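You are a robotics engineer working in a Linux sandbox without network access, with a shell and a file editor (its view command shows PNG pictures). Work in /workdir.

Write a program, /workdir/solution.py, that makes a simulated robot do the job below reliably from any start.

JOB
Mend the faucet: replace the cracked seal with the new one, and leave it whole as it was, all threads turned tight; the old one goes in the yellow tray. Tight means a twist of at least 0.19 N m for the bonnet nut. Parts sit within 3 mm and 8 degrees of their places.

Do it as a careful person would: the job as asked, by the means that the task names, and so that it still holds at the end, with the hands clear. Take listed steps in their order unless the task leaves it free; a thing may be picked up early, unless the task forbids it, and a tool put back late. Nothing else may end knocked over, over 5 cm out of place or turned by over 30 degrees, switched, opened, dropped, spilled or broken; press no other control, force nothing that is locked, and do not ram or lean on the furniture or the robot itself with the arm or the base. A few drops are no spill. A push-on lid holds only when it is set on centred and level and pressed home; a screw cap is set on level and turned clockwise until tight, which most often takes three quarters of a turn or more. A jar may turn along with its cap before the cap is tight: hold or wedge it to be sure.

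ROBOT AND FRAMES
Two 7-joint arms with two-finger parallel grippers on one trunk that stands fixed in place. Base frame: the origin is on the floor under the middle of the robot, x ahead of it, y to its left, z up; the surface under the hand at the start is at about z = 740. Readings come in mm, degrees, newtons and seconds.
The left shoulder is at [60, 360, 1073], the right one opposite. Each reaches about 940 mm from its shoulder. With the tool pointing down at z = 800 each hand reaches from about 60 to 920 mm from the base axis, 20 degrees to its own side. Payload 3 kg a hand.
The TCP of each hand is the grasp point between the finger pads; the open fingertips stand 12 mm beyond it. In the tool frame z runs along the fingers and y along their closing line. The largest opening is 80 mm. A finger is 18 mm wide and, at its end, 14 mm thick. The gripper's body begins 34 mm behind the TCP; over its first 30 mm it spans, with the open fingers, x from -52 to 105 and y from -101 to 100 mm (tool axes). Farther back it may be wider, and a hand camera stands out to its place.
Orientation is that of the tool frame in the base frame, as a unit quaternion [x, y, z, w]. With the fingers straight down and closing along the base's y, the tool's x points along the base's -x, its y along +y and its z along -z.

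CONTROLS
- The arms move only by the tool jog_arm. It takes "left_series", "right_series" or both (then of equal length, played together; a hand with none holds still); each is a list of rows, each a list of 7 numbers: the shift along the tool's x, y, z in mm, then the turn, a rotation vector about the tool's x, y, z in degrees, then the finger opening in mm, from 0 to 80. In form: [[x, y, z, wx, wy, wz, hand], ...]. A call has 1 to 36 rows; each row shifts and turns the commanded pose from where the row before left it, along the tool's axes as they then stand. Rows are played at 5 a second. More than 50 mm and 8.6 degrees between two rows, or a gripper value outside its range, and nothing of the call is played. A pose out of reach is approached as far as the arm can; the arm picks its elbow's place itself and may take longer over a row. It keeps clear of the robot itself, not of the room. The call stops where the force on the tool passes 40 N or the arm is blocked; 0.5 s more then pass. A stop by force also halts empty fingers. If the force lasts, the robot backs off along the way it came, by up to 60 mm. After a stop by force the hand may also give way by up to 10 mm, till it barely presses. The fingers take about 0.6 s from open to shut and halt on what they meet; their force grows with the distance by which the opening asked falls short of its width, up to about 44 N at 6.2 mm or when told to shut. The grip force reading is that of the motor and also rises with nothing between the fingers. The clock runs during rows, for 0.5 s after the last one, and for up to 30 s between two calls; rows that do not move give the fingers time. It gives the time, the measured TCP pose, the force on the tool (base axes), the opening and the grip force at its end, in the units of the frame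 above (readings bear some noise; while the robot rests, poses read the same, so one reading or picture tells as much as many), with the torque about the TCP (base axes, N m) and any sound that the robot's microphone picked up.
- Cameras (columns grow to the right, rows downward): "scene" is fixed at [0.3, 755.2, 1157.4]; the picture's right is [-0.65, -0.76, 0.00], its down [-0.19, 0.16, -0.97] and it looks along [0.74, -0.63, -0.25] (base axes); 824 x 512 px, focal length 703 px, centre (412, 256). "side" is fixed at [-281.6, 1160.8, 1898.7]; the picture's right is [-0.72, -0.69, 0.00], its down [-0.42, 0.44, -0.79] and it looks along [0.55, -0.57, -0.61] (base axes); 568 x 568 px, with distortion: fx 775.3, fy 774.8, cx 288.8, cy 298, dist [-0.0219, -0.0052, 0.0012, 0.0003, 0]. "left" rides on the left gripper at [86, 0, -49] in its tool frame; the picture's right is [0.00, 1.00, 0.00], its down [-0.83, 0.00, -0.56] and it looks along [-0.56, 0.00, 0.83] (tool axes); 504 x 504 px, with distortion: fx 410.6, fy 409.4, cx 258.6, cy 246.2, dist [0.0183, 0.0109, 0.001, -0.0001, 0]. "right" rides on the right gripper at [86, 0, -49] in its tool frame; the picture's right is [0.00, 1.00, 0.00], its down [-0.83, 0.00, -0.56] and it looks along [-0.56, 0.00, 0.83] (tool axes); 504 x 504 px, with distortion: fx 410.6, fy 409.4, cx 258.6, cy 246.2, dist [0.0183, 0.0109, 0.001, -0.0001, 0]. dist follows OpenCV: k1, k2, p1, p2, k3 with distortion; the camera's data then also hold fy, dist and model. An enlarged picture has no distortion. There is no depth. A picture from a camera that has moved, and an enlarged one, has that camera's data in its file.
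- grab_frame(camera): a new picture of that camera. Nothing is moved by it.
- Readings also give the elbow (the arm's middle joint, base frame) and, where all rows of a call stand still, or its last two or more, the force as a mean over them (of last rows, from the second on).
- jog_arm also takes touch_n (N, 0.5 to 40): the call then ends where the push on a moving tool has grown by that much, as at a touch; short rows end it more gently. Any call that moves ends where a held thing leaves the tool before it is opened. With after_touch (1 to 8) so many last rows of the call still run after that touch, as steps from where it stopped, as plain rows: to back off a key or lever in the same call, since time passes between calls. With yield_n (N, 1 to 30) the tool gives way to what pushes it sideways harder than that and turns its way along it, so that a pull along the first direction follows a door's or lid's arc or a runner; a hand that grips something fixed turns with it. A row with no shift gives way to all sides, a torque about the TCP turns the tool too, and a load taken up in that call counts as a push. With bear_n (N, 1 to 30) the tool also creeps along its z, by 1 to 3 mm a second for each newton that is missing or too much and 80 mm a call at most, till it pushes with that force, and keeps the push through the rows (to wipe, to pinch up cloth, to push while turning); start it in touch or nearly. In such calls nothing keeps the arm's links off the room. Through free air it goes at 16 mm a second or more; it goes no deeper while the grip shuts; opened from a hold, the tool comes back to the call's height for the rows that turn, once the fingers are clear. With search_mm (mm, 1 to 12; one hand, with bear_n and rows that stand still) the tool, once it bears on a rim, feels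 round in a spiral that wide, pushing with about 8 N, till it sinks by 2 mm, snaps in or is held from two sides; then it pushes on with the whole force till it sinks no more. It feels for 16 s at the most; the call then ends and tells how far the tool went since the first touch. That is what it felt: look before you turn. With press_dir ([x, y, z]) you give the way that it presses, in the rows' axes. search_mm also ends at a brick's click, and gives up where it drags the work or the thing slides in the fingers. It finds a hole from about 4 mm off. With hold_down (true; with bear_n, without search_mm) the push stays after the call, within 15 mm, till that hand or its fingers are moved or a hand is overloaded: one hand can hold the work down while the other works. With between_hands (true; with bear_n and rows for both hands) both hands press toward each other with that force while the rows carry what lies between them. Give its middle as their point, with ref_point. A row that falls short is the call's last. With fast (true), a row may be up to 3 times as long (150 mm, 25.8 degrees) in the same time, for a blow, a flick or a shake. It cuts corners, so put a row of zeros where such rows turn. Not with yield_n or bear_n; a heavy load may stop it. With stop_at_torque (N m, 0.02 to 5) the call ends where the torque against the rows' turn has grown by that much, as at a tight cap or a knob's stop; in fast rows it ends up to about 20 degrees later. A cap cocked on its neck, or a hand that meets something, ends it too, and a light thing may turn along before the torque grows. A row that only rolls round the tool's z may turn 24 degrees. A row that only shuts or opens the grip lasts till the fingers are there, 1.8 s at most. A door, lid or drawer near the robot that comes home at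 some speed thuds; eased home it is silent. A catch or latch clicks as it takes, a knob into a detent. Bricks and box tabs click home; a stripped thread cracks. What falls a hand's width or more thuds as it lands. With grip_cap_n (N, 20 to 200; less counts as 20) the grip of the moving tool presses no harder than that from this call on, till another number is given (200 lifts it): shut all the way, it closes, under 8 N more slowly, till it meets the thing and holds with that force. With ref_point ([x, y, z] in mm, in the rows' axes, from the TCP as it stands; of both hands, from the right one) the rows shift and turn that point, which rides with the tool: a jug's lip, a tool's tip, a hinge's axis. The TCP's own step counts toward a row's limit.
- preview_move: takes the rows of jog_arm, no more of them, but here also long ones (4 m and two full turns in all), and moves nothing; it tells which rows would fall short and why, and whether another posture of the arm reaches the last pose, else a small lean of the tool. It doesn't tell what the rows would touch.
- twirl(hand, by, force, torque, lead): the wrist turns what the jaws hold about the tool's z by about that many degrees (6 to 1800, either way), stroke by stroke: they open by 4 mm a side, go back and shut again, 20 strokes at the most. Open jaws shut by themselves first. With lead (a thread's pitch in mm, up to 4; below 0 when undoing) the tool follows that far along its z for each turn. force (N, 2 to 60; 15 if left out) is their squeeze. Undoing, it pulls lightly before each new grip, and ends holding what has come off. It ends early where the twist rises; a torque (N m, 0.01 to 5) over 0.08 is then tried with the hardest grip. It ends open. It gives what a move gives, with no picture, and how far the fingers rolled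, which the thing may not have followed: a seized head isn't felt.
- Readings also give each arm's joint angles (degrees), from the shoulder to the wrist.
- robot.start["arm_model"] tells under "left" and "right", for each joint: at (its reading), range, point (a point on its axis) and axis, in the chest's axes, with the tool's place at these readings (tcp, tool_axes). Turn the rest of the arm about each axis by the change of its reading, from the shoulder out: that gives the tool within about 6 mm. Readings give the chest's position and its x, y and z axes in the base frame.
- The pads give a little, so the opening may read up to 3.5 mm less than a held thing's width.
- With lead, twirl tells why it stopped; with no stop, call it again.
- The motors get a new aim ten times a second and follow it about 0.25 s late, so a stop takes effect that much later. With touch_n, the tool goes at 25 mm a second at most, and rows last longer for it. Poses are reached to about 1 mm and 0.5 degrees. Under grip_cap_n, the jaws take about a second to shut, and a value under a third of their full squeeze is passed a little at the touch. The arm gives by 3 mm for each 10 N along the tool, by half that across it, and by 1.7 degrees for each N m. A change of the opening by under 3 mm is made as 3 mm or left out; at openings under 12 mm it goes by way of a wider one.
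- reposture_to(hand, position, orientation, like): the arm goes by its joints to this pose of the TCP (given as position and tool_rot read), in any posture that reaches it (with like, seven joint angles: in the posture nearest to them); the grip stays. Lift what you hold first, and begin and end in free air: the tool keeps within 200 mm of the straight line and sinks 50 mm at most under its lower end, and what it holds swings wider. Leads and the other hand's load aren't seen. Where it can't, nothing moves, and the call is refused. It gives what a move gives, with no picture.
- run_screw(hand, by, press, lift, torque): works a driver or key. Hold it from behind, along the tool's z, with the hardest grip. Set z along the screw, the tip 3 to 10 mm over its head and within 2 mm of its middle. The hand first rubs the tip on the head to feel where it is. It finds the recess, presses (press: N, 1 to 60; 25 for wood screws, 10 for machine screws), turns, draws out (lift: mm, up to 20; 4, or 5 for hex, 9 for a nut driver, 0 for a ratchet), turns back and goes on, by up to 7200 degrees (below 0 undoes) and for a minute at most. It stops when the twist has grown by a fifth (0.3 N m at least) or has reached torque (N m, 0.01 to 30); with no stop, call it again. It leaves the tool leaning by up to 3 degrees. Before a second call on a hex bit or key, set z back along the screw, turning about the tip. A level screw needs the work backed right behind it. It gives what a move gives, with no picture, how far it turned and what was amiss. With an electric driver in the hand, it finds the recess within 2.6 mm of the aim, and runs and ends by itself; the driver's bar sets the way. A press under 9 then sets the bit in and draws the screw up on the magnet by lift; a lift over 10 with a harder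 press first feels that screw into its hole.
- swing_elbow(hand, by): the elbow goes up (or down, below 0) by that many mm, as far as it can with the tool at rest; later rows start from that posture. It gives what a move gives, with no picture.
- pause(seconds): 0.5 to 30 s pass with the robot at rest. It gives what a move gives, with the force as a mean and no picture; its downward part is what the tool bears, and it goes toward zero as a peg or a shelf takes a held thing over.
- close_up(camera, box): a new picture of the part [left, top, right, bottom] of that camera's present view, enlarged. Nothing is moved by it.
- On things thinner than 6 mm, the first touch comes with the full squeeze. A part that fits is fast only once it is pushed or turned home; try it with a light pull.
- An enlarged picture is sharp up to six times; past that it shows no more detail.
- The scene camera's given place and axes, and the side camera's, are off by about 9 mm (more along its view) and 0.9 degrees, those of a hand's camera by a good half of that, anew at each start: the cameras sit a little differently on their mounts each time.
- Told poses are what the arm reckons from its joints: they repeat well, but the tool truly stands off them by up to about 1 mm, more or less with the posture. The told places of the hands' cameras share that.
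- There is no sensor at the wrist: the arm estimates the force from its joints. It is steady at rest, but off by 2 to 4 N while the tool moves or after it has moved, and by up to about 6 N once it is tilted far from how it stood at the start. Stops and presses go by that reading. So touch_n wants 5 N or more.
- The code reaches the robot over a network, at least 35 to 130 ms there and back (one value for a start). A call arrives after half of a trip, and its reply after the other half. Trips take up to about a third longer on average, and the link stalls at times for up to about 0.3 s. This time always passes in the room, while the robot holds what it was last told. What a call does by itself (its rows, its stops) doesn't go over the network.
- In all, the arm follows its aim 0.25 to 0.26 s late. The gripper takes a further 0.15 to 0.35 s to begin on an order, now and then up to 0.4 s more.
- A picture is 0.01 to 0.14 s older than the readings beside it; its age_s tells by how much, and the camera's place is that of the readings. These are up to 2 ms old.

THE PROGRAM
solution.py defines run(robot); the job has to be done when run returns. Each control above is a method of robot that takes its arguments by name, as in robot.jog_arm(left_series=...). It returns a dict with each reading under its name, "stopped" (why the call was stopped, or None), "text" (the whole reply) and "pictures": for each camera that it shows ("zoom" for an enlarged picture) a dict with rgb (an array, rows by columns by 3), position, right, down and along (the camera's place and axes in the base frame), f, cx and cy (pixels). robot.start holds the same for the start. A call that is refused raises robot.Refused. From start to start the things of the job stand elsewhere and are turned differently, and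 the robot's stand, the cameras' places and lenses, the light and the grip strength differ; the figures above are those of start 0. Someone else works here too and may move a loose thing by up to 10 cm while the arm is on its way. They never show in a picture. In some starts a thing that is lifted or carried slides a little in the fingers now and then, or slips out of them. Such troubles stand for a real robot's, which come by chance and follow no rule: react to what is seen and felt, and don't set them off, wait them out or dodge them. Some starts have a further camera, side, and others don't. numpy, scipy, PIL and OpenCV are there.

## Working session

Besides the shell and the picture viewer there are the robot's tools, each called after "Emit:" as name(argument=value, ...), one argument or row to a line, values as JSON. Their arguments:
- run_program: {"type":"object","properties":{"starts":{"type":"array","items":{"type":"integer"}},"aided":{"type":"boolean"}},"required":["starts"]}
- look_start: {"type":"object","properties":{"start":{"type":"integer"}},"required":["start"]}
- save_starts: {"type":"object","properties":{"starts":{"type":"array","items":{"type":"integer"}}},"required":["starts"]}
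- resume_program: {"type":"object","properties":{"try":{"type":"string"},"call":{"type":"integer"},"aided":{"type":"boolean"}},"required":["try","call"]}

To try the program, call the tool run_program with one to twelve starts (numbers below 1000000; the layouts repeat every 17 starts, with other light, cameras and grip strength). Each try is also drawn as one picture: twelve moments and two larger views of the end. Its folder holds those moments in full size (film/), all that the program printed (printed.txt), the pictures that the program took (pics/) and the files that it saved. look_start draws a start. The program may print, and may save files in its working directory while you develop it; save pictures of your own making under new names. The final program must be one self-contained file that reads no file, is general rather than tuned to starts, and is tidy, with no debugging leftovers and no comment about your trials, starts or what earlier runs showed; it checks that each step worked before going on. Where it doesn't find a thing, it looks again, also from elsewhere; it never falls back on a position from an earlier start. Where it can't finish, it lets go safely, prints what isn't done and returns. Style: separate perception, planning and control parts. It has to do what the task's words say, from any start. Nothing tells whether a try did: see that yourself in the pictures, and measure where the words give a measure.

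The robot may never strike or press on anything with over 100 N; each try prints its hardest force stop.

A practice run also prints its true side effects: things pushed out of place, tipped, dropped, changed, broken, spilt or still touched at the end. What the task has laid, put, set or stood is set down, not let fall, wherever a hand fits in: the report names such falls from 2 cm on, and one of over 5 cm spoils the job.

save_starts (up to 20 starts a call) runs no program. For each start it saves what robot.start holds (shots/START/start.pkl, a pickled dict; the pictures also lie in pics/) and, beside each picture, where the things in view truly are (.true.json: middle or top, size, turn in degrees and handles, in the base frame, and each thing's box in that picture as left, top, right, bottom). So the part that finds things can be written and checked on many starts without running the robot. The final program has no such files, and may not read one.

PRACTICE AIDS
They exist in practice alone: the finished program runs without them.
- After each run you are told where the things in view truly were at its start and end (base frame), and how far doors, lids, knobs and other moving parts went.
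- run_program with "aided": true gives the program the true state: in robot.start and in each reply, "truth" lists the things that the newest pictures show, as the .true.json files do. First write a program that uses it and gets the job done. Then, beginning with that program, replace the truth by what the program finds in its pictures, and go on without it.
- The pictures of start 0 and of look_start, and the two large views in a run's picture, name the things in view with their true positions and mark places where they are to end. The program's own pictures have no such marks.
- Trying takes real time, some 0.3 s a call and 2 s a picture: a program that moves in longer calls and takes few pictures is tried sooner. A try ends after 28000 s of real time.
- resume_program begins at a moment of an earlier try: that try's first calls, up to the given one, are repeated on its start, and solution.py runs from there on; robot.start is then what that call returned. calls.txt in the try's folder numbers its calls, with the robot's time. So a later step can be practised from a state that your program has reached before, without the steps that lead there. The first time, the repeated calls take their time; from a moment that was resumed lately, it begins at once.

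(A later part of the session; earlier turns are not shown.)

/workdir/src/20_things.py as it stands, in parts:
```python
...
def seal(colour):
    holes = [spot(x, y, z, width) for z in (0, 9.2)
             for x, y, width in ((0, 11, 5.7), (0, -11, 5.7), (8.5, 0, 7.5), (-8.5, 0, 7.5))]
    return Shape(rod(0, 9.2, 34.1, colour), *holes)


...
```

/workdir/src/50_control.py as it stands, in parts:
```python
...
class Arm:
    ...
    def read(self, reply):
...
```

```bash
cd /workdir; cat src/40_planning.py src/50_control.py
```

```text
# ------------------------------------------------------------------ planning

HOVER = 45.0
LEANS = (0, 20, 35, -20, 45, -30, 52, -38, -45, 60)
# The leans, the step between headings and the clearance with which grasps are sought, ever more closely.
UPRIGHT = ([0], 15, 1.5)
SEARCHES = ((LEANS, 15, 7), (LEANS, 15, 1.5), (sorted(range(-44, 61, 3), key=abs), 5, 1.5))


def facing(target, heading, distance, lean):
    """The tool pose whose camera has the target in the middle of its picture."""
    pose = tool_pose(target, heading, lean)
    return pose.moved(-pose.R @ (CAMERA + distance * np.array([-0.56, 0, 0.83])))


def backed(pose, distance=HOVER):
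    return pose @ Pose((0, 0, -distance))


def fingertip_at(point, heading, lean, side):
    """The pose of the wide open hand that has the end of one finger at that point."""
    pose = tool_pose(point, heading, lean) @ Pose((9 * np.sign(lean), -47 * side, -12))
    return pose.raised(point[2] - FINGER.lowest(pose))


def fanned(step):
    """Turns from none to a half turn, to either side by turns."""
    return sorted(np.arange(step - 180, 181, step), key=abs)


class Reach:
    """One arm's build: the tool poses it can take, and the straight ways between them."""

    UPPER_ARM, FOREARM, STRETCH = 327.0, 393.0, 717.0

    def __init__(self, start, side):
        chest = Pose(start["chest position"], np.transpose(start["chest axes"]))
        self.shoulder = chest.carry(start["arm_model"][side]["point"][0])
        self.inward = 1.0 if side == "right" else -1.0
        self.middle_roll = np.mean(start["arm_model"][side]["range"][-1])
        self.posture = list(start["arm_model"][side]["at"])
        self.rest = tool_pose(self.shoulder + (420, 30 * self.inward, 175), 180, 14)

    def middle_heading(self, point):
        return bearing(point - self.shoulder) + 180 + 45 * self.inward

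    def angles(self, pose):
        """The tool's heading, counted within the wrist's range, and its lean as a rotation vector."""
        lean, middle = swing(-UP, pose.R[:, 2]), self.middle_heading(pose.p)
        return middle + wrap(bearing(turn(-lean) @ pose.R[:, 0]) - middle), lean

    def joints(self, pose):
        """The places of the wrist and the elbow, with the elbow up."""
        along, flange = pose.R[:, 2], pose.carry((0, 0, -207))
        elbow = self.shoulder
        for _ in range(2):
            wrist = flange + 88 * unit(np.cross(np.cross(along, elbow - flange), along))
            span = np.linalg.norm(wrist - self.shoulder)
            outward = unit(wrist - self.shoulder)
            out = min((span ** 2 + self.UPPER_ARM ** 2 - self.FOREARM ** 2) / (2 * span), self.UPPER_ARM)
            elbow = (self.shoulder + out * outward
                     + np.sqrt(max(self.UPPER_ARM ** 2 - out ** 2, 0)) * unit(UP - outward * outward[2]))
        return wrist, elbow

    def roll(self, pose):
        """How far the last joint stands from the middle of its range at that tool pose."""
        return wrap(bearing(pose.local(self.joints(pose)[0])) - 45 * self.inward)

    def bend(self, pose):
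        """How far the wrist is bent down, in the plane of the arm, at that tool pose."""
        forward = unit(pose.carry((0, 0, -207)) - self.joints(pose)[1])
        down = np.cross(unit(np.cross(UP, forward)), forward)
        return bearing(pose.R[:, 2] @ np.transpose([forward, down]))

    def limbs(self, pose, gap):
        """The shapes and poses of the arm at that tool pose; None if it cannot take the pose."""
        if (np.linalg.norm(pose.carry((0, 0, -207)) - self.shoulder) > self.STRETCH + 88
                or HAND.lowest(pose) < TABLE + 4):
            return None
        wrist, elbow = self.joints(pose)
        if not 230 < np.linalg.norm(wrist - self.shoulder) < self.STRETCH:
            return None
        along = unit(elbow - wrist)
        inner = self.inward * unit(np.cross(pose.R[:, 2], wrist - pose.p))
        limbs = [*fingers(pose, gap), (HAND, pose), (WRIST, Pose(wrist, turn(swing(UP, inner)))),
                 (FOREARM, Pose(wrist, np.transpose([inner, np.cross(along, inner), along])))]
        return limbs if min(shape.lowest(place) for shape, place in limbs) > TABLE + 0.5 else None

    def path(self, corners, step, turn_step=7.0):
        """Poses along straight legs through the corners, easing in and out of each leg."""
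        poses = []
        for a, b in zip(corners, corners[1:]):
            (heading_a, lean_a), (heading_b, lean_b) = self.angles(a), self.angles(b)
            rows = max(np.linalg.norm(b.p - a.p) / step,
                       (abs(heading_b - heading_a) + np.linalg.norm(lean_b - lean_a)) / turn_step)
            shares = np.ones(int(np.ceil(rows + 1e-6)) + (rows > 1))
            shares[[0, -1]] = 0.5
            for s in np.cumsum(shares) / shares.sum():
                level = tool_pose(a.p + s * (b.p - a.p), heading_a + s * (heading_b - heading_a))
                poses.append(level.turned(lean_a + s * (lean_b - lean_a)))
        return poses


class Planner:
    """Chooses one arm's ways, viewpoints, grasps and places, with the other arm at rest.
    A load is a part and its pose in the tool's frame."""

    def __init__(self, bench, reach, other):
        self.bench, self.reach = bench, reach
        self.other_arm, self.missed = other.limbs(other.rest, 80), []

    def handy(self, pose):
        """Whether the pose lies ahead, leaves the wrist room to roll, bend and rise, and was not missed before."""
        reach = self.reach
        return (abs(bearing(pose.p - reach.shoulder)) < 65 and abs(reach.roll(pose)) < 155 and reach.bend(pose) > 18
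                and np.linalg.norm((reach.joints(pose)[0] - reach.shoulder)[:2]) > 240
                and not any(pose.near(goal, 70, 25) for goal in self.missed))

    def free(self, pose, gap, load=None, margin=1.5, but=None):
        """Whether the arm can take the pose with itself and its load clear of all else."""
        limbs = self.reach.limbs(pose, gap)
        if limbs is None:
            return False
        limbs += [(load[0].shape, pose @ load[1])] if load else []
        obstacles = self.bench.known(but) + self.other_arm
        return not any(shape.meets(place, *obstacle, margin) for shape, place in limbs for obstacle in obstacles)

    def clear_of(self, pose, gap, load):
        """The nearest pose with room round it: straight up with a load, straight back without one."""
        way = UP if load else -pose.R[:, 2]
        poses = (pose.moved(way * distance) for distance in range(0, 130, 4))
        return next((pose for pose in poses if self.free(pose, gap, load, 7)), pose.moved(way * HOVER))

    def route(self, start, goal, gap, load, distance):
        """The corners of a short, low way to the goal that keeps that distance; None if there is none."""
        @cache
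        def leg(a, b):
            for pose in self.reach.path([a, b], 16.0, 9.0)[::-1]:
                room = min(np.linalg.norm(pose.p - end.p) for end in (start, goal))
                if load and load[0].shape.lowest(pose @ load[1]) < TABLE + min(room / 3, 15) - 2:
                    return False
                if not self.free(pose, gap, load, min(room / 4 - 1, distance)):
                    return False
            return True

        def climb(way):
            """Steps upward, and aside where something overhangs."""
            for _ in range(9):
                steps = (way[-1].raised(25).moved(shift) for shift in sorted(square(18, 3), key=np.linalg.norm))
                way += islice((pose for pose in steps if leg(way[-1], pose)), 1)
            return way[1:]

        def exits(end):
            back = backed(end, 70)
            return [[], [back], climb([end]), *([end.raised(rise)] for rise in rises),
                    *([back, back.raised(rise)] for rise in rises if end.R[2, 2] > -0.99)]

        def length(corners):
            return np.linalg.norm(np.diff([corner.p for corner in corners], axis=0), axis=1).sum()

        rises = (20, 45, 75, 110, 150, 200, 260, 330)
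        ways = [[start, *out, *via, *into[::-1], goal]
                for via, out, into in product(([], [self.reach.rest]), exits(start), exits(goal))]
        return next((way[1:] for way in sorted(ways, key=length) if all(map(leg, way, way[1:]))), None)

    def sees(self, pose, target, but=None):
        """Whether nothing that stands beside the target hides it from the camera at that tool pose."""
        eye = pose.carry(CAMERA)
        return all(shape.hit(place, eye, unit(target - eye)[None])[0][0] > np.linalg.norm(target - eye) - 15
                   for shape, place in self.bench.known(but) if np.linalg.norm((place.p - target)[:2]) > 20)

    def viewpoint(self, target, side, distances):
        """A free pose with an open sight of the target, or None; side is counted from the shoulder's."""
        for lean, distance in product((5, 20, -15), distances):
            pose = facing(target, bearing(self.reach.shoulder - target) + side, distance, lean)
            if self.handy(pose) and self.free(pose, 80, margin=20) and self.sees(pose, target):
                return pose
        return None

    def opening(self, part, pose, grasp, clearance=1.5):
        """An opening with which the hand gets to and from that grasp of the part at that pose."""
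        def passes(tool, gap):
            return (self.free(tool, gap, margin=clearance, but=part) and not HAND.meets(tool, part.shape, pose, 1.5)
                    and not any(shape.meets(place, part.shape, pose, 0) for shape, place in fingers(tool, gap)))

        gaps = (part.opening, part.width + 11) if self.handy(grasp) else ()
        return next((gap for gap in gaps if all(passes(backed(grasp, back), gap) for back in (0, 20, HOVER))), None)

    def grasps(self, part, pose, leans=LEANS, step=15, clearance=1.5):
        """The free grasps of a part at that pose, each with its opening, the easiest first."""
        axis, usual = pose.R[:, 2], self.bench.faucet.pose.heading
        if abs(axis[2]) < 0.9:
            headings = bearing(axis) + fanned(180)
        else:
            headings = pose.heading + fanned(90) if part is self.bench.handle else usual + fanned(step)
        if part.fitted:
            leans, headings = [0], [*headings, *(bearing(axis) + fanned(180))]
        return self.tried(part, pose, part.grips, leans, headings, clearance)

    def plain_grasps(self, part, pose):
        """The grasps that fitting takes: from straight above, and square to the part's key."""
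        usual = self.bench.faucet.pose.heading
        headings = pose.heading + np.arange(0, 360, part.key) if part.key > 1 else usual + fanned(15)
        return self.tried(part, pose, part.grips[:1], [0], headings if pose.R[2, 2] > 0.99 else [])

    def tried(self, part, pose, heights, leans, headings, clearance=1.5):
        usual = self.bench.faucet.pose.heading
        headings = sorted(headings, key=lambda heading: abs(wrap(heading - usual - 3)))
        for height, lean, heading in product(heights, leans, headings):
            grasp = tool_pose(pose.carry(UP * height), heading, lean)
            grasp = grasp.raised(max(self.bench.level(grasp.p) + 1.4 - FINGER.lowest(grasp), 0))
            gap = self.opening(part, pose, grasp, clearance)
            if gap:
                yield grasp, gap

    def slides(self, part):
        """Straight shifts over the table that bring a hemmed-in part to where it can be grasped."""
        for length, way in product((25, 45, 70, 110), self.bench.faucet.pose.heading + fanned(30)):
            ahead = turn(UP * way)[:, 0]
            poses = [part.pose.moved(ahead * distance) for distance in np.linspace(8, length, 6)]
            if (not any(part.shape.meets(pose, *other, -1) for pose in poses for other in self.bench.known(but=part))
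                    and all(any(self.grasps(part, poses[-1].moved(ahead * more))) for more in (0, -6))):
                yield ahead, length

    def dragging(self, part):
        """A drag with one fingertip on top of a part: the tool's first pose, the opening, and the shift."""
        above = part.pose.carry(UP * part.shape.high[2] / 2) + UP * 100
        top = above - UP * (part.shape.hit(part.pose, above, -UP[None])[0][0] - 3)
        for ahead, length in islice(self.slides(part), 6):
            for lean, offset, heading, side in product((0, 15, -15, 28), (0, 11, 19), fanned(20), (1, -1)):
                first = fingertip_at(top + ahead * offset * (0.6 if lean else 1), heading, lean, side)
                last = first.moved(ahead * (length + 8))
                poses = chain(self.reach.path([first.raised(-3), last.raised(-3)], 12), [backed(first), backed(last)])
                if self.handy(first) and all(self.free(pose, 80, but=part) for pose in chain([first], poses)):
                    return first, 80, ahead * length
        return None

    def placing(self, load, orientation, spot):
        """The tool pose, so turned, that rests the load on the spot, with the opening to leave it by."""
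        part, held = load
        tool = Pose(R=orientation)
        tool = tool.moved(spot - (tool @ held).carry(part.shape.middle))
        tool = tool.raised(spot[2] - min(part.shape.lowest(tool @ held), FINGER.lowest(tool) - 1.4))
        lifted = tool.raised(5)
        gap = self.free(lifted, part.width, load, but=part) and self.opening(part, lifted @ held, lifted)
        return (tool, gap) if gap else None

    def spots(self, part, taker):
        """Clear places on the table, those near the faucet and handy for the arms first."""
        def room(spot):
            return min(-cv2.pointPolygonTest(outline, spot[:2], True) for outline in outlines)

        def cost(spot):
            return np.linalg.norm(spot - anchors, axis=1) @ (1, 0.3, 0.3) + 6 * max(115 - room(spot), 0)

        anchors = [self.bench.faucet.pose.p, self.reach.shoulder, taker.reach.shoulder]
        outlines = [cv2.convexHull(np.float32(pose.carry(shape.corners)[:, :2]))
                    for shape, pose in self.bench.known(but=part)]
        grid = level_grid(self.bench.bounds + [(120, 0), (0, 0)], TABLE)[::6, ::6].reshape(-1, 3)
        return sorted((spot for spot in grid if room(spot) > 70), key=cost)[:40]

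    def can_go_on(self, part, pose, rest):
        """Whether there is the grasp that a part in that rest needs next: one to fit it, or one to stand it up."""
        if rest is STANDING:
            return any(self.plain_grasps(part, pose))
        return abs(pose.R[2, 2]) > 0.5 or any(grasp.R[:, 2] @ pose.R[:, 2] < -0.55
                                              for grasp, _ in self.grasps(part, pose, (45, -45, 35, -38), clearance=7))

    def parking(self, load, heading, taker, rest=STANDING):
        """A placing on the table in that rest, from which the taker can go on."""
        part, held = load
        up = held.R @ part.upward(rest, -held.R[2])
        if up[2] > 0.1 or up[0] < -0.75:
            return None
        for spot, side in product(self.spots(part, taker), fanned(45)):
            level = tool_pose(spot, heading + side)
            placing = self.placing(load, level.turned(swing(level.R @ up, UP)).R, spot)
            if placing and taker.can_go_on(part, placing[0] @ held, rest):
                return placing
        return None

    def discarding(self, load):
        """A placing in the tray, as level and as near its middle as the arm can reach."""
        shifts = sorted(product((0, 28, -28), (0, 14, -14), [4.5]), key=np.linalg.norm)
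        for lean, shift, side in product((0, 15, -15, 28, 40), shifts, fanned(20)):
            spot = self.bench.tray.pose.carry(shift)
            level = tool_pose(spot, bearing(self.reach.shoulder - spot) + side, lean)
            placing = self.placing(load, level.R, spot)
            if placing and self.reach.limbs(placing[0].moved(12 * unit(spot - self.reach.shoulder)), placing[1]):
                return placing
        return None

    def seating(self, load):
        """The tool pose that has the load on its seat, turned as it fits."""
        (part, held), faucet = load, self.bench.faucet.pose
        seat = upright(faucet.carry(UP * part.seat.p[2]), faucet.heading)
        askew = wrap((seat @ held.inverse()).heading - faucet.heading)
        return seat.turned(UP * (wrap(askew, part.key) - askew)) @ held.inverse()


# ------------------------------------------------------------------- control

class Trouble(Exception):
    """A step went otherwise than planned; looking again and retrying may mend it."""


class Bump(Trouble):
    """An arm met something that it did not expect."""


class Arm:
    """One arm and its camera. It keeps the pose last commanded (aim) beside the measured one (pose)."""

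    def __init__(self, robot, side, planner):
        self.robot, self.side, self.plan, self.reach = robot, side, planner, planner.reach
        self.camera, self.load, self.gap, self.astray = Camera(), None, 80.0, False
        self.read(robot.start)
        self.aim = self.pose

    def read(self, reply):
        rotation = Rotation.from_quat(reply[self.side + "_tool_rot"]).as_matrix()
        self.pose = Pose(reply[self.side + "_position"], rotation)
        self.width = reply[self.side + "_finger_gap"]
        _, _, upper_twist, _, lower_twist, bend, roll = reply[self.side + "_joint angles"]
        self.roll = self.reach.inward * (self.reach.middle_roll - roll)
        self.contorted = abs(upper_twist) > 65 or abs(lower_twist) > 90 or bend < -10
        return reply["stopped"]

    def look(self):
        picture = self.robot.grab_frame(camera=self.side)["pictures"][self.side]
        return View(picture, self.camera, fingers(self.pose, self.width))

    def play(self, poses, **options):
        """Goes through the poses, one row each; returns why it stopped early, if it did."""
        for first in range(0, len(poses), 36):
            goals = poses[first:first + 36]
            steps = [a.inverse() @ b for a, b in zip([self.aim, *goals], goals)]
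            rows = [[*step.p.tolist(), *turn_vector(step.R).tolist(), float(self.gap)] for step in steps]
            stopped = self.read(self.robot.jog_arm(**{self.side + "_series": rows}, **options))
            self.aim = self.pose if stopped else goals[-1]
            if stopped:
                if "blocked" in stopped:
                    self.miss(poses[-1])
                return stopped
        return None

    def miss(self, goal):
        self.aim, self.astray = self.pose, True
        self.plan.missed.append(goal)

    def check_arrival(self):
        if not self.pose.near(self.aim, 6, 3):
            self.miss(self.aim)
            raise Trouble("the arm fell short of its goal")

    def move(self, *goals, step=35.0):
        """Moves through free air, and lets the aim follow what the arm then measures."""
        poses = self.reach.path([self.aim, *goals], step)
        if self.touching(self.play(poses)):
            raise Bump(f"the {self.side} arm met something on its way")
        self.check_arrival()
        miss, twist = self.pose.p - self.aim.p, turn_vector(self.pose.R @ self.aim.R.T)
        self.aim = self.aim.turned(0.3 * twist).moved(miss * (0.8 if len(poses) * step > 80 else 0.3))

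    @staticmethod
    def touching(stopped):
        if stopped and "left the tool" in stopped:
            raise Trouble("the part slipped out of the fingers")
        return bool(stopped)

    def feel(self, goal, force, step=3.0):
        """Moves straight to the goal till it touches; returns whether it did."""
        return self.touching(self.play(self.reach.path([self.aim, goal], step), touch_n=force))

    def search(self):
        """Bears down with what it holds, and feels round in a small spiral till that sinks in."""
        self.touching(self.play([self.aim] * 3, bear_n=8, search_mm=3))
        self.aim = self.pose

    def grip(self, gap):
        """Drives the fingers to an opening and returns the one they come to.
        They can make no small step, so where they are stopped just short of it they begin anew."""
        self.gap = gap
        if self.play([self.aim] * 2):
            for self.gap in (gap + 8, gap) if 0 < self.width - gap < 3 else (gap,):
                self.play([self.aim] * 2)
        return self.width

    def twirl(self, **options):
        stopped = self.read(self.robot.twirl(hand=self.side, **options))
        self.aim, self.gap = self.pose, min(self.width, 80.0)
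        return stopped or ""

    def withdraw(self):
        """Gets the hand and its load out from between things, and unwinds a wrist that a twirl left wound up."""
        if not self.plan.free(self.aim, self.width, self.load, 4):
            self.move(self.plan.clear_of(self.aim, self.width, self.load), step=15)
        if abs(self.roll - self.reach.roll(self.aim)) > 180:
            self.play([self.aim @ upright((0, 0, 0), np.sign(self.roll) * angle) for angle in range(8, 97, 8)])

    def travel(self, goal, gap=None):
        """Goes to the goal round whatever is in the way; an empty hand opens to gap meanwhile."""
        self.withdraw()
        self.gap = gap or self.gap
        gap = self.width if self.load else max(self.gap, self.width)
        for distance, step in ((15, 25 if self.load else 35), (4, 10)):
            way = self.plan.route(self.aim, goal, gap, self.load, distance)
            if way:
                return self.move(*way, step=step)
        self.plan.missed.append(goal)
        raise Trouble(f"the {self.side} hand has no free way to its goal")

    def retire(self):
        """Goes to the rest pose, and by its joints into the posture that it began with.
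        A contorted arm may not get through a turn of the tool, so it rises as it is."""
        rest = self.reach.rest
        high = Pose((self.aim.p + rest.p) / 2, self.aim.R).at_height(rest.p[2] - 150)
        for goal in (high, self.aim.raised(150)) if self.contorted else (rest, high):
            with suppress(Trouble):
                self.travel(goal, None if self.load else 80)
                break
        if self.pose.p[2] < TABLE + 200:
            raise Trouble(f"the {self.side} hand does not get clear of the table")
        self.read(self.robot.reposture_to(hand=self.side, position=rest.p.tolist(), like=self.reach.posture,
                                          orientation=Rotation.from_matrix(rest.R).as_quat().tolist()))
        self.aim, self.astray = self.pose, False
```

```bash
cd /workdir; cat src/60_skills.py
```

```text
class Skills:
    """Looking for things, taking them and setting them down, each with its checks."""

    SEEN, FITS = 0.22, 0.45

    def __init__(self, robot):
        self.robot, self.bench = robot, Bench()
        left, right = Reach(robot.start, "left"), Reach(robot.start, "right")
        self.left = Arm(robot, "left", Planner(self.bench, left, right))
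        self.right = Arm(robot, "right", Planner(self.bench, right, left))
        self.arms, self.busy = (self.left, self.right), self.left

    def go(self, arm, goal, gap=None):
        """Sends one arm to the goal, with the other at rest."""
        if self.busy is not arm:
            self.busy.retire()
            self.busy = arm
        arm.travel(goal, gap)

    def look_from(self, arm, pose):
        self.go(arm, pose, 80)
        return arm.look()

    def lookouts(self):
        """High poses from which the hands together see the whole table, then others at a slant."""
        middle = (self.left.reach.rest.p + self.right.reach.rest.p) / 2
        yield self.right, self.right.reach.rest
        yield self.left, self.left.reach.rest
        yield self.left, tool_pose(middle + (80, 40, 0), 180, 14)
        for side, ahead, across in product((0, 70, -70), (280, -80), (140, 420, -100, -300)):
            yield from islice(self.viewpoints(Pose(middle + (ahead, across, 0)).at_height(TABLE).p,
                                              [side], (520, 430)), 1)

    def viewpoints(self, target, sides, distances):
        choices = ((arm, arm.plan.viewpoint(target, side, distances)) for arm, side in product(self.arms, sides))
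        return (choice for choice in choices if choice[1])

    def close_looks(self, target, count, distances=(230, 330)):
        """So many views of the target from near by, from different sides."""
        return [self.look_from(*choice) for choice in islice(self.viewpoints(target, fanned(60), distances), count)]

    @staticmethod
    def recognise(fit, views, thing, *where):
        """Fits each shape that the thing may have, and leaves it with the one that fits best."""
        fits = []
        for shape in thing.shapes:
            thing.shape = shape
            fits.append((*fit(views, thing, *where), shape))
        pose, score, thing.shape = best(fits)
        return pose, score

    def find_on_faucet(self, part):
        """Looks whether a part lies on its own seat, however askew."""
        seat, known = self.bench.seat(part), self.bench.known()
        views = self.close_looks(seat.carry(part.shape.middle), 2)
        headings = np.arange(0, 360, 30) if part.period == 360 else [0]
        guesses = [pose.turned(UP * heading) for pose in part.perches(seat) for heading in headings]
        pose, score = self.recognise(fit_stacked, views, part, guesses, known, (2, 2, 4, 8, 8, 12))
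        if score > self.FITS:
            part.found(pose, fitted=True)

    def find_on_table(self, thing):
        """Searches first round the place where the thing was lost, then all over.
        What seems to be the thing has to pass a close look."""
        bench, mistaken = self.bench, []
        first = self.close_looks(Pose(thing.middle).at_height(TABLE).p, 1, (380, 300))
        for view in chain(first, (self.look_from(arm, pose) for arm, pose in self.lookouts())):
            bounds = table_bounds([view]) + [(15, 15), (-15, -15)]
            rough, score = self.recognise(identify, [view], thing, bench.known() + mistaken, bounds)
            if score > self.SEEN / 2:
                mistaken.append((thing.shape, rough))
                place = rough.carry(thing.shape.middle)
                views = self.close_looks(place, 2) if ((bounds[0] < place[:2]) & (place[:2] < bounds[1])).all() else []
                if views:
                    pose, score = self.recognise(identify, views, thing, bench.known(),
                                                 place[:2] + [(-60, -60), (60, 60)], bench.level(place))
                    agrees = pose and np.linalg.norm(pose.carry(thing.shape.middle) - place) < 8
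                    if score > self.SEEN * (0.8 if agrees else 1.2):
                        thing.found(pose)
                        return

    def find(self, thing):
        """Searches for a lost thing, first where it is more likely to have ended."""
        searches = [self.find_on_table]
        if self.bench.seat_is_open(thing):
            afar = np.linalg.norm((thing.middle - self.bench.faucet.pose.p)[:2]) > 90
            searches.insert(int(afar), self.find_on_faucet)
        for search in searches:
            search(thing)
            if thing.pose is not None:
                return
        raise Trouble(f"the {thing.name} is nowhere to be seen")

    def measure(self, view, thing, hidden=()):
        """Checks a thing's place in a view; returns by how much that had to change."""
        known = [*self.bench.known(but=thing), *hidden]
        if thing.fitted:
            pose, score = fit_stacked([view], thing, [thing.pose, *thing.perches(self.bench.seat(thing))], known)
        else:
            pose, score = track(view, thing, known)
        shift = np.linalg.norm(pose.carry(thing.shape.middle) - thing.middle)
        if score < (self.FITS if thing.fitted else self.SEEN / 2 if shift < 3 else self.SEEN):
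            thing.lose()
            raise Trouble(f"the {thing.name} is not where it should be")
        thing.pose = pose
        return shift

    def verify(self, thing):
        for view in self.close_looks(thing.middle, 1):
            self.measure(view, thing)

    def check_hold(self, arm):
        """Looks how the part now sits in the fingers."""
        part, held = arm.load
        pose, score = fit_held(arm.look(), part, arm.pose @ held, self.bench.known())
        touched = all(shape.meets(place, part.shape, pose, 4) for shape, place in fingers(arm.pose, arm.width))
        if score < self.FITS * (1 if part.squeeze else 0.8) or arm.width < part.width - 6 or not touched:
            raise Trouble(f"the {part.name} is not in the fingers as it should be")
        arm.load = part, arm.pose.inverse() @ pose

    def reach_for(self, arm, part, choose):
        """Brings the open fingers round a part; choose gives the grasp for its present pose.
        A loose part has to be seen twice in the same place, since someone may be moving it."""
        choice = choose()
        if choice and not arm.plan.sees(backed(choice[0]), part.middle, part):
            self.verify(part)
            choice = choose()
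        for looks in range(6):
            if choice is None:
                break
            self.go(arm, backed(choice[0]), choice[1])
            shift = self.measure(arm.look(), part) if arm.plan.sees(arm.aim, part.middle, part) else 0
            steady = part.fitted or looks > 0 and shift < 1.5
            choice = choose()
            if choice and steady and backed(choice[0]).near(arm.aim, 5, 20):
                self.go(arm, backed(choice[0], HOVER - 10), choice[1])
                if arm.feel(choice[0], 8, step=5):
                    arm.plan.missed += [] if part.fitted else [choice[0]]
                    raise Bump(f"the fingers touched something on their way to the {part.name}")
                arm.check_arrival()
                return choice
        raise Trouble(f"the {part.name} offers no steady grasp")

    def take(self, arm, part, pull=40):
        """Closes the fingers on the part and eases it off what it rests or sticks on, or else leaves it."""
        held = arm.pose.inverse() @ part.pose
        arm.grip(part.squeeze)
        grasp, arm.load = arm.pose, (part, held)
        part.put(None)
        try:
            if abs(arm.width - part.width + 1) > 4:
                raise Trouble(f"the fingers did not close on the {part.name}")
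            if arm.feel(arm.aim.raised(16), pull, step=2):
                raise Trouble(f"the {part.name} does not come away")
            self.check_hold(arm)
        except Trouble:
            with suppress(Trouble):
                arm.feel(grasp, 6)
            self.let_go(arm, part.opening)
            part.lose()
            raise

    def let_go(self, arm, gap, fitted=False):
        """Stops pressing, opens the fingers and backs off; the part is taken to stay where it was."""
        (part, held), arm.load = arm.load, None
        part.put(arm.pose @ held, fitted)
        arm.play([arm.pose.raised(0.5)])
        arm.grip(gap)
        arm.move(backed(arm.aim), step=12)

    def set_down(self, arm, choose):
        """Lowers the load till it touches and lets go; choose gives the placing for the present hold."""
        part = arm.load[0]
        for tool, gap in filter(None, (choose() for _ in range(4))):
            held = arm.load[1]
            self.go(arm, tool.raised(25))
            self.check_hold(arm)
            if arm.load[1].near(held, 2, 4):
                arm.move(tool.raised(10), step=8)
                if arm.feel(tool.raised(-5), 6, step=2) and arm.pose.p[2] > tool.p[2] + 6:
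                    raise Trouble(f"something is under the {part.name}")
                self.let_go(arm, gap)
                part.pose = part.settled(part.pose, self.bench.level(part.middle))
                self.measure(arm.look(), part)
                return
        raise Trouble(f"there is no place for the {part.name}")

    def park(self, arm, taker, rest=STANDING):
        self.set_down(arm, lambda: arm.plan.parking(arm.load, arm.aim.heading, taker.plan, rest))

    def put_aside(self, arm):
        """Empties a hand whose hold is in doubt; what it held has to be looked for afresh."""
        part = arm.load[0]
        if arm.grip(0) > 3:
            with suppress(Trouble):
                self.check_hold(arm)
            choices = (arm.plan.parking(arm.load, arm.aim.heading, arm.plan, rest) for rest in part.rests)
            for tool, _ in islice(filter(None, choices), 1):
                self.go(arm, tool.raised(30))
        self.lower_and_leave(arm)

    def lower_and_leave(self, arm):
        """Lowers whatever is in the fingers till it bears on something, and lets go."""
        part = arm.load[0]
        if arm.width > 3:
            arm.feel(arm.aim.at_height(TABLE + 12), 8)
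        self.let_go(arm, part.opening)
        part.lose()

    def drag(self, part):
        """Draws a hemmed-in part out with a fingertip."""
        arm = next((arm for arm in self.arms if not part.fitted and arm.plan.dragging(part)), None)
        if arm is None:
            part.lose()
            raise Trouble(f"neither hand can get at the {part.name}")
        first, _, shift = self.reach_for(arm, part, lambda: arm.plan.dragging(part))
        arm.feel(first.raised(-10), 5, step=1.5)
        arm.play([arm.pose.raised(-3.5)] * 2)
        arm.feel(arm.aim.moved(shift + 8 * unit(shift)), 20)
        arm.move(backed(arm.pose), step=12)
        part.pose = part.pose.moved(shift)
        self.verify(part)

    def shift(self, part, taker, searches=(UPRIGHT,), rests=(STANDING,)):
        """Sets a part down at a clear spot, in the first way that either hand can; returns whether one can."""
        def choose():
            return next(((grasp, gap) for grasp, gap in arm.plan.grasps(part, part.pose, *search) if arm.plan.parking(
                (part, grasp.inverse() @ part.pose), grasp.heading, taker.plan, rest)), None)

        for search, rest, arm in product(searches, rests, self.arms):
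            if choose():
                self.reach_for(arm, part, choose)
                self.take(arm, part)
                self.park(arm, taker, rest)
                return True
        return False

    def make_ready(self, part, taker):
        """Moves and turns a part, or the parts that crowd it, till the taker has a plain grasp of it."""
        crowd = (other for other in self.bench.loose_near(part.middle, 110) if other is not part
                 and not any(any(arm.plan.grasps(part, part.pose, *UPRIGHT)) for arm in self.arms))
        for _ in range(6):
            if any(taker.plan.plain_grasps(part, part.pose)):
                return
            if not (self.shift(part, taker) or any(self.shift(other, self.left) for other in crowd)
                    or self.shift(part, taker, SEARCHES, part.rests)):
                self.drag(part)
        raise Trouble(f"the {part.name} does not come to stand within reach")

    def reach_plainly(self, arm, part):
        self.make_ready(part, arm)
        self.reach_for(arm, part, lambda: next(arm.plan.plain_grasps(part, part.pose), None))

    def regain(self, bumped):
        """Straightens and empties the busy arm, checks what it may have bumped, and finds what was lost."""
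        arm = self.busy
        suspects = self.bench.loose_near(arm.pose.p, 160) if bumped else ()
        if arm.contorted or arm.astray and not arm.load:
            arm.retire()
        if arm.load:
            self.put_aside(arm)
        for part in suspects:
            with suppress(Trouble):
                self.verify(part)
        for thing in self.bench.things:
            if thing.last_pose:
                self.find(thing)
```

```bash
cd /workdir; cat src/70_job.py; cat dev/wrap.py dev/stress.py
```

```text
# ----------------------------------------------------------------------- job

class Job(Skills):
    """The repair, step by step; each step is tried again from what is then seen if it goes wrong."""

    ATTEMPTS = 10
    NUDGES = ((0, 0), (0, 0), (0, 0.7), (0, -0.7), (0, 0), (0.7, 0), (0, 1.2), (0, -1.2), (-0.7, 0))

    def __init__(self, robot):
        super().__init__(robot)
        self.shots, self.more_shots = [], self.lookouts()
        self.nudges = {part: cycle(self.NUDGES) for part in self.bench.parts}

    def shoot(self):
        """Adds a view from the next lookout to the survey; returns whether there was one left."""
        for arm, pose in islice(self.more_shots, 1):
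            self.shots.append((arm, self.look_from(arm, pose)))
            return True
        return False

    def spot(self, thing):
        """Finds a thing in the survey's views, and takes more of them if they do not show it."""
        while True:
            views = [view for _, view in self.shots]
            pose, score = identify(views, thing, self.bench.known(but=thing), self.bench.bounds)
            if score > self.SEEN:
                thing.put(pose)
                return
            if not self.shoot():
                raise Trouble(f"the {thing.name} is nowhere to be seen")

    def survey(self):
        bench = self.bench
        for _ in range(3 - len(self.shots)):
            self.shoot()
        bench.enclose(table_bounds([view for _, view in self.shots]))
        if bench.faucet.pose is None:
            self.spot(bench.whole)
            self.place_faucet(bench.whole.pose)
        self.spot(bench.leaflet)

    def place_faucet(self, pose):
        bench = self.bench
        bench.faucet.pose = upright(pose.at_height(TABLE).p, pose.heading)
        for part in (bench.old_seal, bench.cartridge, bench.nut, bench.sleeve, bench.handle):
            part.put(bench.seat(part), fitted=True)

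    def calibrate(self, arm):
        """Looks at the faucet from several sides till the camera's mount accounts for all the views.
        The left camera, which guides the fitting, also fixes the faucet's place."""
        faucet, views = self.bench.faucet, [view for owner, view in self.shots if owner is arm]
        sides, slack = ((60, 0, -60, -120, -170), 10.0) if arm is self.left else ((-60, 0, 60), 0.5)
        for offset, enough in ((0, 0.5), (-25, 0.5), (20, 0.35)):
            poses = [arm.plan.viewpoint(faucet.pose.carry(UP * 140), side + offset, (240, 300, 380)) for side in sides]
            views += [self.look_from(arm, pose) for pose in poses if pose]
            mount, pose, support = calibrate(views, self.bench.whole.shape, faucet.pose, slack)
            if support > enough and len(views) >= len(sides):
                arm.camera.mount = mount
                if arm is self.left:
                    self.place_faucet(pose)
                return
        raise Trouble(f"the {arm.side} camera's pictures of the faucet do not agree")

    def pick(self, part):
        """Takes a part in the left hand, from the table or off the faucet."""
        arm, bench = self.left, self.bench
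        self.reach_plainly(arm, part)
        if part is bench.old_seal and bench.seated(part):
            bench.faucet.pose = Pose(part.pose.at_height(TABLE).p, bench.faucet.pose.R)
        if part is bench.nut and part.fitted:
            self.unscrew(arm, part)
            self.take(arm, part, pull=15)
        else:
            self.take(arm, part)

    def unscrew(self, arm, nut):
        """Turns the nut back till it comes off, or till the hand has followed the whole thread and more."""
        top = self.bench.seat(nut).p[2] + THREAD_LENGTH
        for _ in range(5):
            turns = (top + nut.grips[0] - arm.pose.p[2]) / PITCH + 1
            if turns < 0.3:
                break
            if "come off" in arm.twirl(by=-360 * min(turns, 5), force=30, lead=-PITCH):
                top = arm.pose.p[2] - nut.grips[0]
                break
        nut.pose = upright(arm.pose.at_height(top).p, arm.pose.heading)

    def take_off(self, part):
        if part.fitted:
            self.pick(part)
            self.park(self.left, self.left)

    def lies_in_tray(self, seal):
        """Whether the seal was last seen in the tray, and a new look bears that out."""
        bench = self.bench
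        for view in self.close_looks(bench.tray.middle, 1) if bench.in_tray(seal.middle) else ():
            self.measure(view, bench.tray)
            self.measure(view, seal)
        return bench.in_tray(seal.middle)

    def discard(self, seal):
        """Lays the cracked seal in the tray, with a hand that reaches it."""
        if self.lies_in_tray(seal):
            return
        load = seal, tool_pose(UP * seal.grips[0], 0).inverse()
        arm = next((arm for arm in self.arms if arm.plan.discarding(load)), None)
        if arm is None:
            raise Trouble("neither hand reaches the tray")
        if arm is self.left:
            self.pick(seal)
        else:
            self.take_off(seal)
            self.reach_plainly(arm, seal)
            self.take(arm, seal)
        for tool, _ in filter(None, [arm.plan.discarding(arm.load)]):
            self.go(arm, tool.raised(75))
            self.measure(arm.look(), self.bench.tray, hidden=[(seal.shape, arm.pose @ arm.load[1])])
        self.set_down(arm, lambda: arm.plan.discarding(arm.load))
        if not self.lies_in_tray(seal):
            raise Trouble("the cracked seal missed the tray")

    def lower_onto_seat(self, arm, part):
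        """Lowers the held part till it is down, or on its thread or its catch; returns whether it got there.
        Where a hard part sticks, the hand feels round for the fit. A soft one tips in the fingers toward
        what it has caught on, which shows how far off it was held."""
        def stuck():
            return arm.pose.p[2] - seating.p[2] > part.leeway

        seating = arm.plan.seating(arm.load)
        entry = arm.plan.clear_of(seating, arm.width, arm.load).p[2] - seating.p[2]
        self.go(arm, seating.raised(entry + 4))
        self.check_hold(arm)
        seating = arm.plan.seating(arm.load) @ Pose((*next(self.nudges[part]), 0))
        arm.move(seating.raised(entry), step=4)
        arm.move(seating.raised(entry - 4), step=2)
        arm.feel(seating.raised(-4), 7)
        if stuck() and not part.squeeze:
            arm.search()
        if not stuck():
            return True
        pushed = arm.pose
        arm.move(seating.raised(entry), step=5)
        if part.squeeze:
            self.check_hold(arm)
            off = (self.bench.seat(part).p - pushed.carry(arm.load[1].p))[:2] @ pushed.R[:2, 0]
            arm.load = part, arm.load[1].moved((np.clip(off, -2, 2), 0, 0))
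        return False

    def insert(self, arm, part):
        """Tries a few times; a cartridge that fell may also be held a quarter turn off its pins."""
        for spin in (-90, 90, -90, 90):
            if self.lower_onto_seat(arm, part):
                return
            if part is self.bench.cartridge:
                arm.load = part, arm.load[1] @ upright((0, 0, 0), spin)
        raise Trouble(f"the {part.name} does not go in")

    def tighten(self, arm):
        return any("torque asked for" in arm.twirl(by=1800, force=20, lead=PITCH, torque=0.4) for _ in range(5))

    def press_home(self, arm, part):
        """Presses on the top of a part with the fingertips."""
        top = tool_pose(part.pose.carry(UP * (part.shape.high[2] + 12)), self.bench.faucet.pose.heading)
        self.go(arm, top.raised(8), part.width - 26)
        arm.feel(top.raised(-20), 30, step=2)
        arm.move(top.raised(10), step=12)

    def inspect(self, part):
        """Looks at a fitted part from where the hand would reach for it."""
        seat = self.bench.seat(part)
        self.go(self.left, backed(tool_pose(seat.carry(UP * part.grips[0]), seat.heading)), part.opening)
        self.measure(self.left.look(), part)

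    def expect_ring(self):
        """The ring has come along on the cartridge's neck, unless that was seen bare."""
        bench = self.bench
        bench.ring.put(bench.seat(bench.ring), fitted=True)
        if bench.cartridge.shape is CARTRIDGE:
            bench.ring.lose()
            self.find(bench.ring)
        bench.cartridge.shape = CARTRIDGE

    def put_on(self, part):
        arm, bench, firm = self.left, self.bench, True
        if part is bench.ring and part.pose is None:
            self.expect_ring()
        if part is bench.nut or not bench.seated(part):
            self.pick(part)
            self.insert(arm, part)
            firm = part is not bench.nut or self.tighten(arm)
            self.let_go(arm, part.opening, fitted=True)
        if part is bench.sleeve:
            self.press_home(arm, part)
        self.inspect(part)
        if not (firm and bench.seated(part)):
            raise Trouble(f"the {part.name} does not sit right")

    def persist(self, step, *things):
        """Runs a step till it works; poses that an arm misses are avoided for the next few attempts."""
        bumped = False
        for attempt in range(self.ATTEMPTS):
            for arm in self.arms if attempt % 4 == 0 else ():
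                arm.plan.missed.clear()
            try:
                self.regain(bumped)
                return step(*things)
            except (Trouble, self.robot.Refused) as trouble:
                if attempt == self.ATTEMPTS - 1:
                    raise
                bumped = isinstance(trouble, Bump)
                print(f"Trying again: {trouble}")

    def steps(self):
        bench = self.bench
        yield "look over the table", self.survey
        for arm in self.arms:
            yield f"calibrate the {arm.side} camera", self.calibrate, arm
        for thing in (bench.leaflet, bench.tray, bench.new_seal):
            yield f"find the {thing.name}", self.spot, thing
        for part in (bench.handle, bench.sleeve, bench.nut, bench.cartridge):
            yield f"take off the {part.name}", self.take_off, part
        yield "lay the cracked seal in the tray", self.discard, bench.old_seal
        for part in (bench.new_seal, bench.cartridge, bench.ring, bench.nut, bench.sleeve, bench.handle):
            yield f"put on the {part.name}", self.put_on, part
        yield "see that the cracked seal is still in the tray", self.discard, bench.old_seal

    def stand_clear(self):
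        for arm, release in product(self.arms, (self.put_aside, self.lower_and_leave)):
            with suppress(Trouble, self.robot.Refused):
                if arm.load:
                    release(arm)
        with suppress(Trouble, self.robot.Refused):
            self.busy.retire()


def run(robot):
    job = Job(robot)
    steps = list(job.steps())
    try:
        while steps:
            job.persist(*steps[0][1:])
            steps.pop(0)
        print("The faucet is mended.")
    except (Trouble, robot.Refused) as trouble:
        print(f"Stopped: {trouble}. Not done: {', '.join(step[0] for step in steps)}.")
    finally:
        job.stand_clear()


# ======================= dev wrapper (not part of the solution) =======================
import json, time, traceback, pickle, base64
np.set_printoptions(precision=1, suppress=True, linewidth=220)
TR={}; NAMES={'cracked seal':'cracked seal','new seal':'new seal','cartridge':'faucet cartridge','nut':'bonnet nut','sleeve':'trim sleeve','handle':'faucet handle','tray':'yellow tray','leaflet':'faucet leaflet','ring':'pressure ring'}
STATE=None; HOOK={}; ARMLOG=[]
class Spy:
    def __init__(s,robot):
        s.r=robot; s.start=robot.start; s.Refused=robot.Refused; s.n=0; s.log=[]; s.last=robot.start; s.fresh=set(); s.elbow=0
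        for t in robot.start.get('truth',[]): TR[t['name']]=t
    def __getattr__(s,name):
        f=getattr(s.r,name)
        def g(**kw):
            res=f(**kw); s.n+=1; was=s.last
            if 'left_position' in res: s.last=res; s.elbow=min(s.elbow,res['right_elbow'][1]); ARMLOG.append({'call':s.n,**{k:list(res[k]) for k in res if k.endswith(('_position','_tool_rot','_elbow','joint angles')) and k[0] in 'lr'}})
            if 'heard' in res.get('text',''): print('  ',s.n,[l[-60:] for l in res['text'].split('\n') if 'heard' in l][0])
            if name=='twirl': print('  ',s.n,'twirl',round(kw['by']),'dz %.1f'%(res['left_position'][2]-was['left_position'][2]),res['stopped'],'gap',res['left_finger_gap'],'%.0fs'%(res['time_s']-was['time_s']))
            elif res.get('stopped') and ('as much as was asked' not in res['stopped']): print('   STOPPED',s.n,res['stopped'][:(70 if 'left the' in res['stopped'] else 200)])
            for t in res.get('truth',[]): TR[t['name']]=t
            if res.get('pictures') and name=='grab_frame':
                c=kw['camera']; s.fresh={t['name'] for t in res.get('truth',[])}
                s.log.append(dict(call=s.n,tag=TAG[-1],p=list(s.last[c+'_position']),R=Rotation.from_quat(s.last[c+'_tool_rot']).as_matrix().tolist(),gap=s.last[c+'_finger_gap'],truth=res.get('truth',[])))
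                json.dump(s.log,open('log.json','w'),default=float)
            return res
        return g
TAG=['']
def v3(v): return '('+' '.join('%.1f'%x for x in v)+')'
def err(thing,pose):
    t=TR.get(NAMES.get(thing.name))
    if pose is None: return 'none'
    o=f'{v3(pose.p)} h{pose.heading:.0f} t{pose.tilt:.1f}'
    if t and t['name'] in S.fresh and 'centre' in t:
        o+=f" E{v3(pose.carry(thing.shape.middle)-t['centre'])}"
        if abs(pose.tilt-t['tilt'])>2: o+=f" tilt{t['tilt']}"
    return o
def logged(name,short):
    f=globals()[name]
    def g(view,thing,*a):
        t0=time.process_time(); pose,score=f(view,thing,*a)
        x=''
        if name=='fit_held': x=f' mv{v3(pose.p-a[0].p)}'
        if name=='fit_stacked': o=JOB.bench.seat(thing).inverse()@pose; x=f' off{v3(o.p)}'
        dt=time.process_time()-t0
        print(f'  {S.n} {short} {thing.name} s{score:.2f} {err(thing,pose)}{x}'+(f' {dt:.0f}s' if dt>3 else ''))
        return pose,score
    globals()[name]=g
for n in (('identify','id'),('track','trk'),('fit_stacked','stk'),('fit_held','held')): logged(*n)
_cal=calibrate
def calibrate(views,*a):
    m,p,s=_cal(views,*a); print(f'  {S.n} cal n{len(views)} {v3(m.p)} {v3(turn_vector(m.R))} F{v3(p.p)} {p.heading:.1f} s{s:.2f}'); return m,p,s
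_persist=Job.persist
def PR(p): return None if p is None else (p.p,p.R)
def UNP(p): return None if p is None else Pose(*p)
def persist(self,step,*parts):
    global JOB; JOB=self
    k=len(TAG)-1; TAG.append(step.__name__+' '+' '.join(getattr(p,'name',None) or p.side for p in parts)); b=self.bench
    if STATE and k<STATE['step']: return
    if STATE and k==STATE['step']:
        b.enclose(STATE['bounds'])
        for t in b.things: t.put(UNP(STATE['poses'].get(t.name)),t.name in STATE['fitted'])
        b.cartridge.shape=CARTRIDGE if STATE['bare'] else RINGED_CARTRIDGE
        for a in self.arms: c=STATE['cams'][a.side]; a.camera.mount=Pose(*c[:2]); a.camera.cast=c[2]; a.gap=STATE['gaps'][a.side]; a.aim=UNP(STATE['aims'][a.side])
        self.busy=getattr(self,STATE['busy'])
    print(f"STEP {TAG[-1]} c{S.n} t{S.last['time_s']:.0f} cpu{time.process_time():.0f}")
    state=dict(poses={t.name:PR(t.pose) for t in b.things},fitted=[p.name for p in b.parts if p.fitted],bounds=b.bounds,cams={a.side:(a.camera.mount.p,a.camera.mount.R,a.camera.cast) for a in self.arms},busy=self.busy.side,step=k,gaps={a.side:a.gap for a in self.arms},aims={a.side:PR(a.aim) for a in self.arms},bare=b.cartridge.shape is CARTRIDGE,start={k:S.start[k] for k in ('arm_model','chest position','chest axes')})
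    if k>5: pickle.dump(state,open(f'state_{S.n:03d}.pkl','wb'))
    if TAG[-1] in HOOK: HOOK[TAG[-1]](self)
    return _persist(self,step,*parts)
Job.persist=persist
_feel=Arm.feel
def feel(self,goal,force,step=3.0):
    a=self.pose; r=_feel(self,goal,force,step)
    print(f'  {S.n} feel {self.side[0]} {v3(a.p-goal.p)}>{v3(self.pose.p-goal.p)} h{self.reach.angles(goal)[0]:.0f} l{np.linalg.norm(swing(-UP,goal.R[:,2])):.0f} w{self.width:.1f}'+(' touch' if r else '')); return r
Arm.feel=feel
_run=run
def run(robot):
    global S
    S=Spy(robot)
    if STATE: S.start={**STATE['start'],**robot.start}
    try: _run(S)
    except BaseException: traceback.print_exc(file=__import__('sys').stdout)
    json.dump(ARMLOG,open('arm.json','w'),default=float)
    print(f"END calls {S.n} t{S.last['time_s']:.0f} cpu{time.process_time():.0f} elbow{S.elbow}")
    print(' '*2500)


# practice only: lets the load fall now and then, to exercise the recovery
import random
RNG=random.Random(); RATE=0.025; MAXDROPS=4; DROPS=[]
_play=Arm.play
def play(self,poses,**o):
    far=len(poses)>3 and (np.linalg.norm((poses[-1].p-self.aim.p)[:2])>20 or poses[-1].p[2]>self.aim.p[2]+10)
    if self.load and self.width>5 and far and len(DROPS)<MAXDROPS and RNG.random()<RATE*len(poses):
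        k=RNG.randrange(1,min(len(poses),33)); goals=(poses+[poses[-1]]*3)[:k+3]
        o_=(goals[k+1]@self.load[1]).p-JOB.bench.faucet.pose.p
        if o_[2]<40 or np.linalg.norm(o_[:2])<8 and o_[2]<self.load[0].seat.p[2]+18 or DROPS.count(self.load[0].name)>1: return _play(self,poses,**o)
        steps=[a.inverse()@b for a,b in zip([self.aim,*goals],goals)]
        rows=[[*s.p.tolist(),*turn_vector(s.R).tolist(),float(self.gap if i<k else min(self.width+8,80))] for i,s in enumerate(steps)]
        DROPS.append(self.load[0].name); print('INJECT',self.load[0].name,v3((goals[k+1]@self.load[1]).p-JOB.bench.faucet.pose.p),'call',S.n+1)
        self.read(self.robot.jog_arm(**{self.side+'_series':rows})); self.aim=self.pose
        _play(self,[self.aim]*3); self.gap=0; _play(self,[self.aim]*2); self.aim=self.pose
        return 'the held thing left the tool'
    return _play(self,poses,**o)
Arm.play=play
```

```bash
cd /workdir/dev; cat ed.py; python3 - <<'EOF'
import re
p='../src/10_geometry.py'; s=open(p).read()
doc='''"""Mends the faucet: takes it apart, lays the cracked seal in the tray, and builds it up again on the new seal.

Perception fits models of the things to the hand cameras' pictures. Planning picks viewpoints, grasps, places
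and ways that keep clear of all that was seen. Control moves the arms, and the job checks every step by sight
or by feel, and tries it again from what it then finds if it went wrong.
"""
'''
if not s.startswith('"""'): s=doc+s
s=s.rstrip('\n')+'\n'
open(p,'w').write(s)
EOF
cd ..; head -5 src/15_shapes.py | cat -A | head; cat src/*.py | awk 'length>120{print FILENAME": "NR": "length": "$0}'
```

```text
def sub(f,a,b):
    f='/workdir/src/'+f if '/' not in f else f
    import glob; f=glob.glob(f+'*')[0]
    s=open(f).read(); assert s.count(a)==1,(f,a,s.count(a)); open(f,'w').write(s.replace(a,b))
def between(f,a,b,new):
    import glob; f=glob.glob('/workdir/src/'+f+'*')[0]
    s=open(f).read(); i=s.index(a); j=s.index(b,i) if b else len(s); open(f,'w').write(s[:i]+new+s[j:])
$
$
class Solid:$
    """The convex hull of some corners, in one colour."""$
$
-: 700: 121:         propped, propped_support = fit_outline(views, thing.shape, pose, (5, 5, 4, 12, 12, 12), known, (6, 4, 2, 1, 0.5))
```

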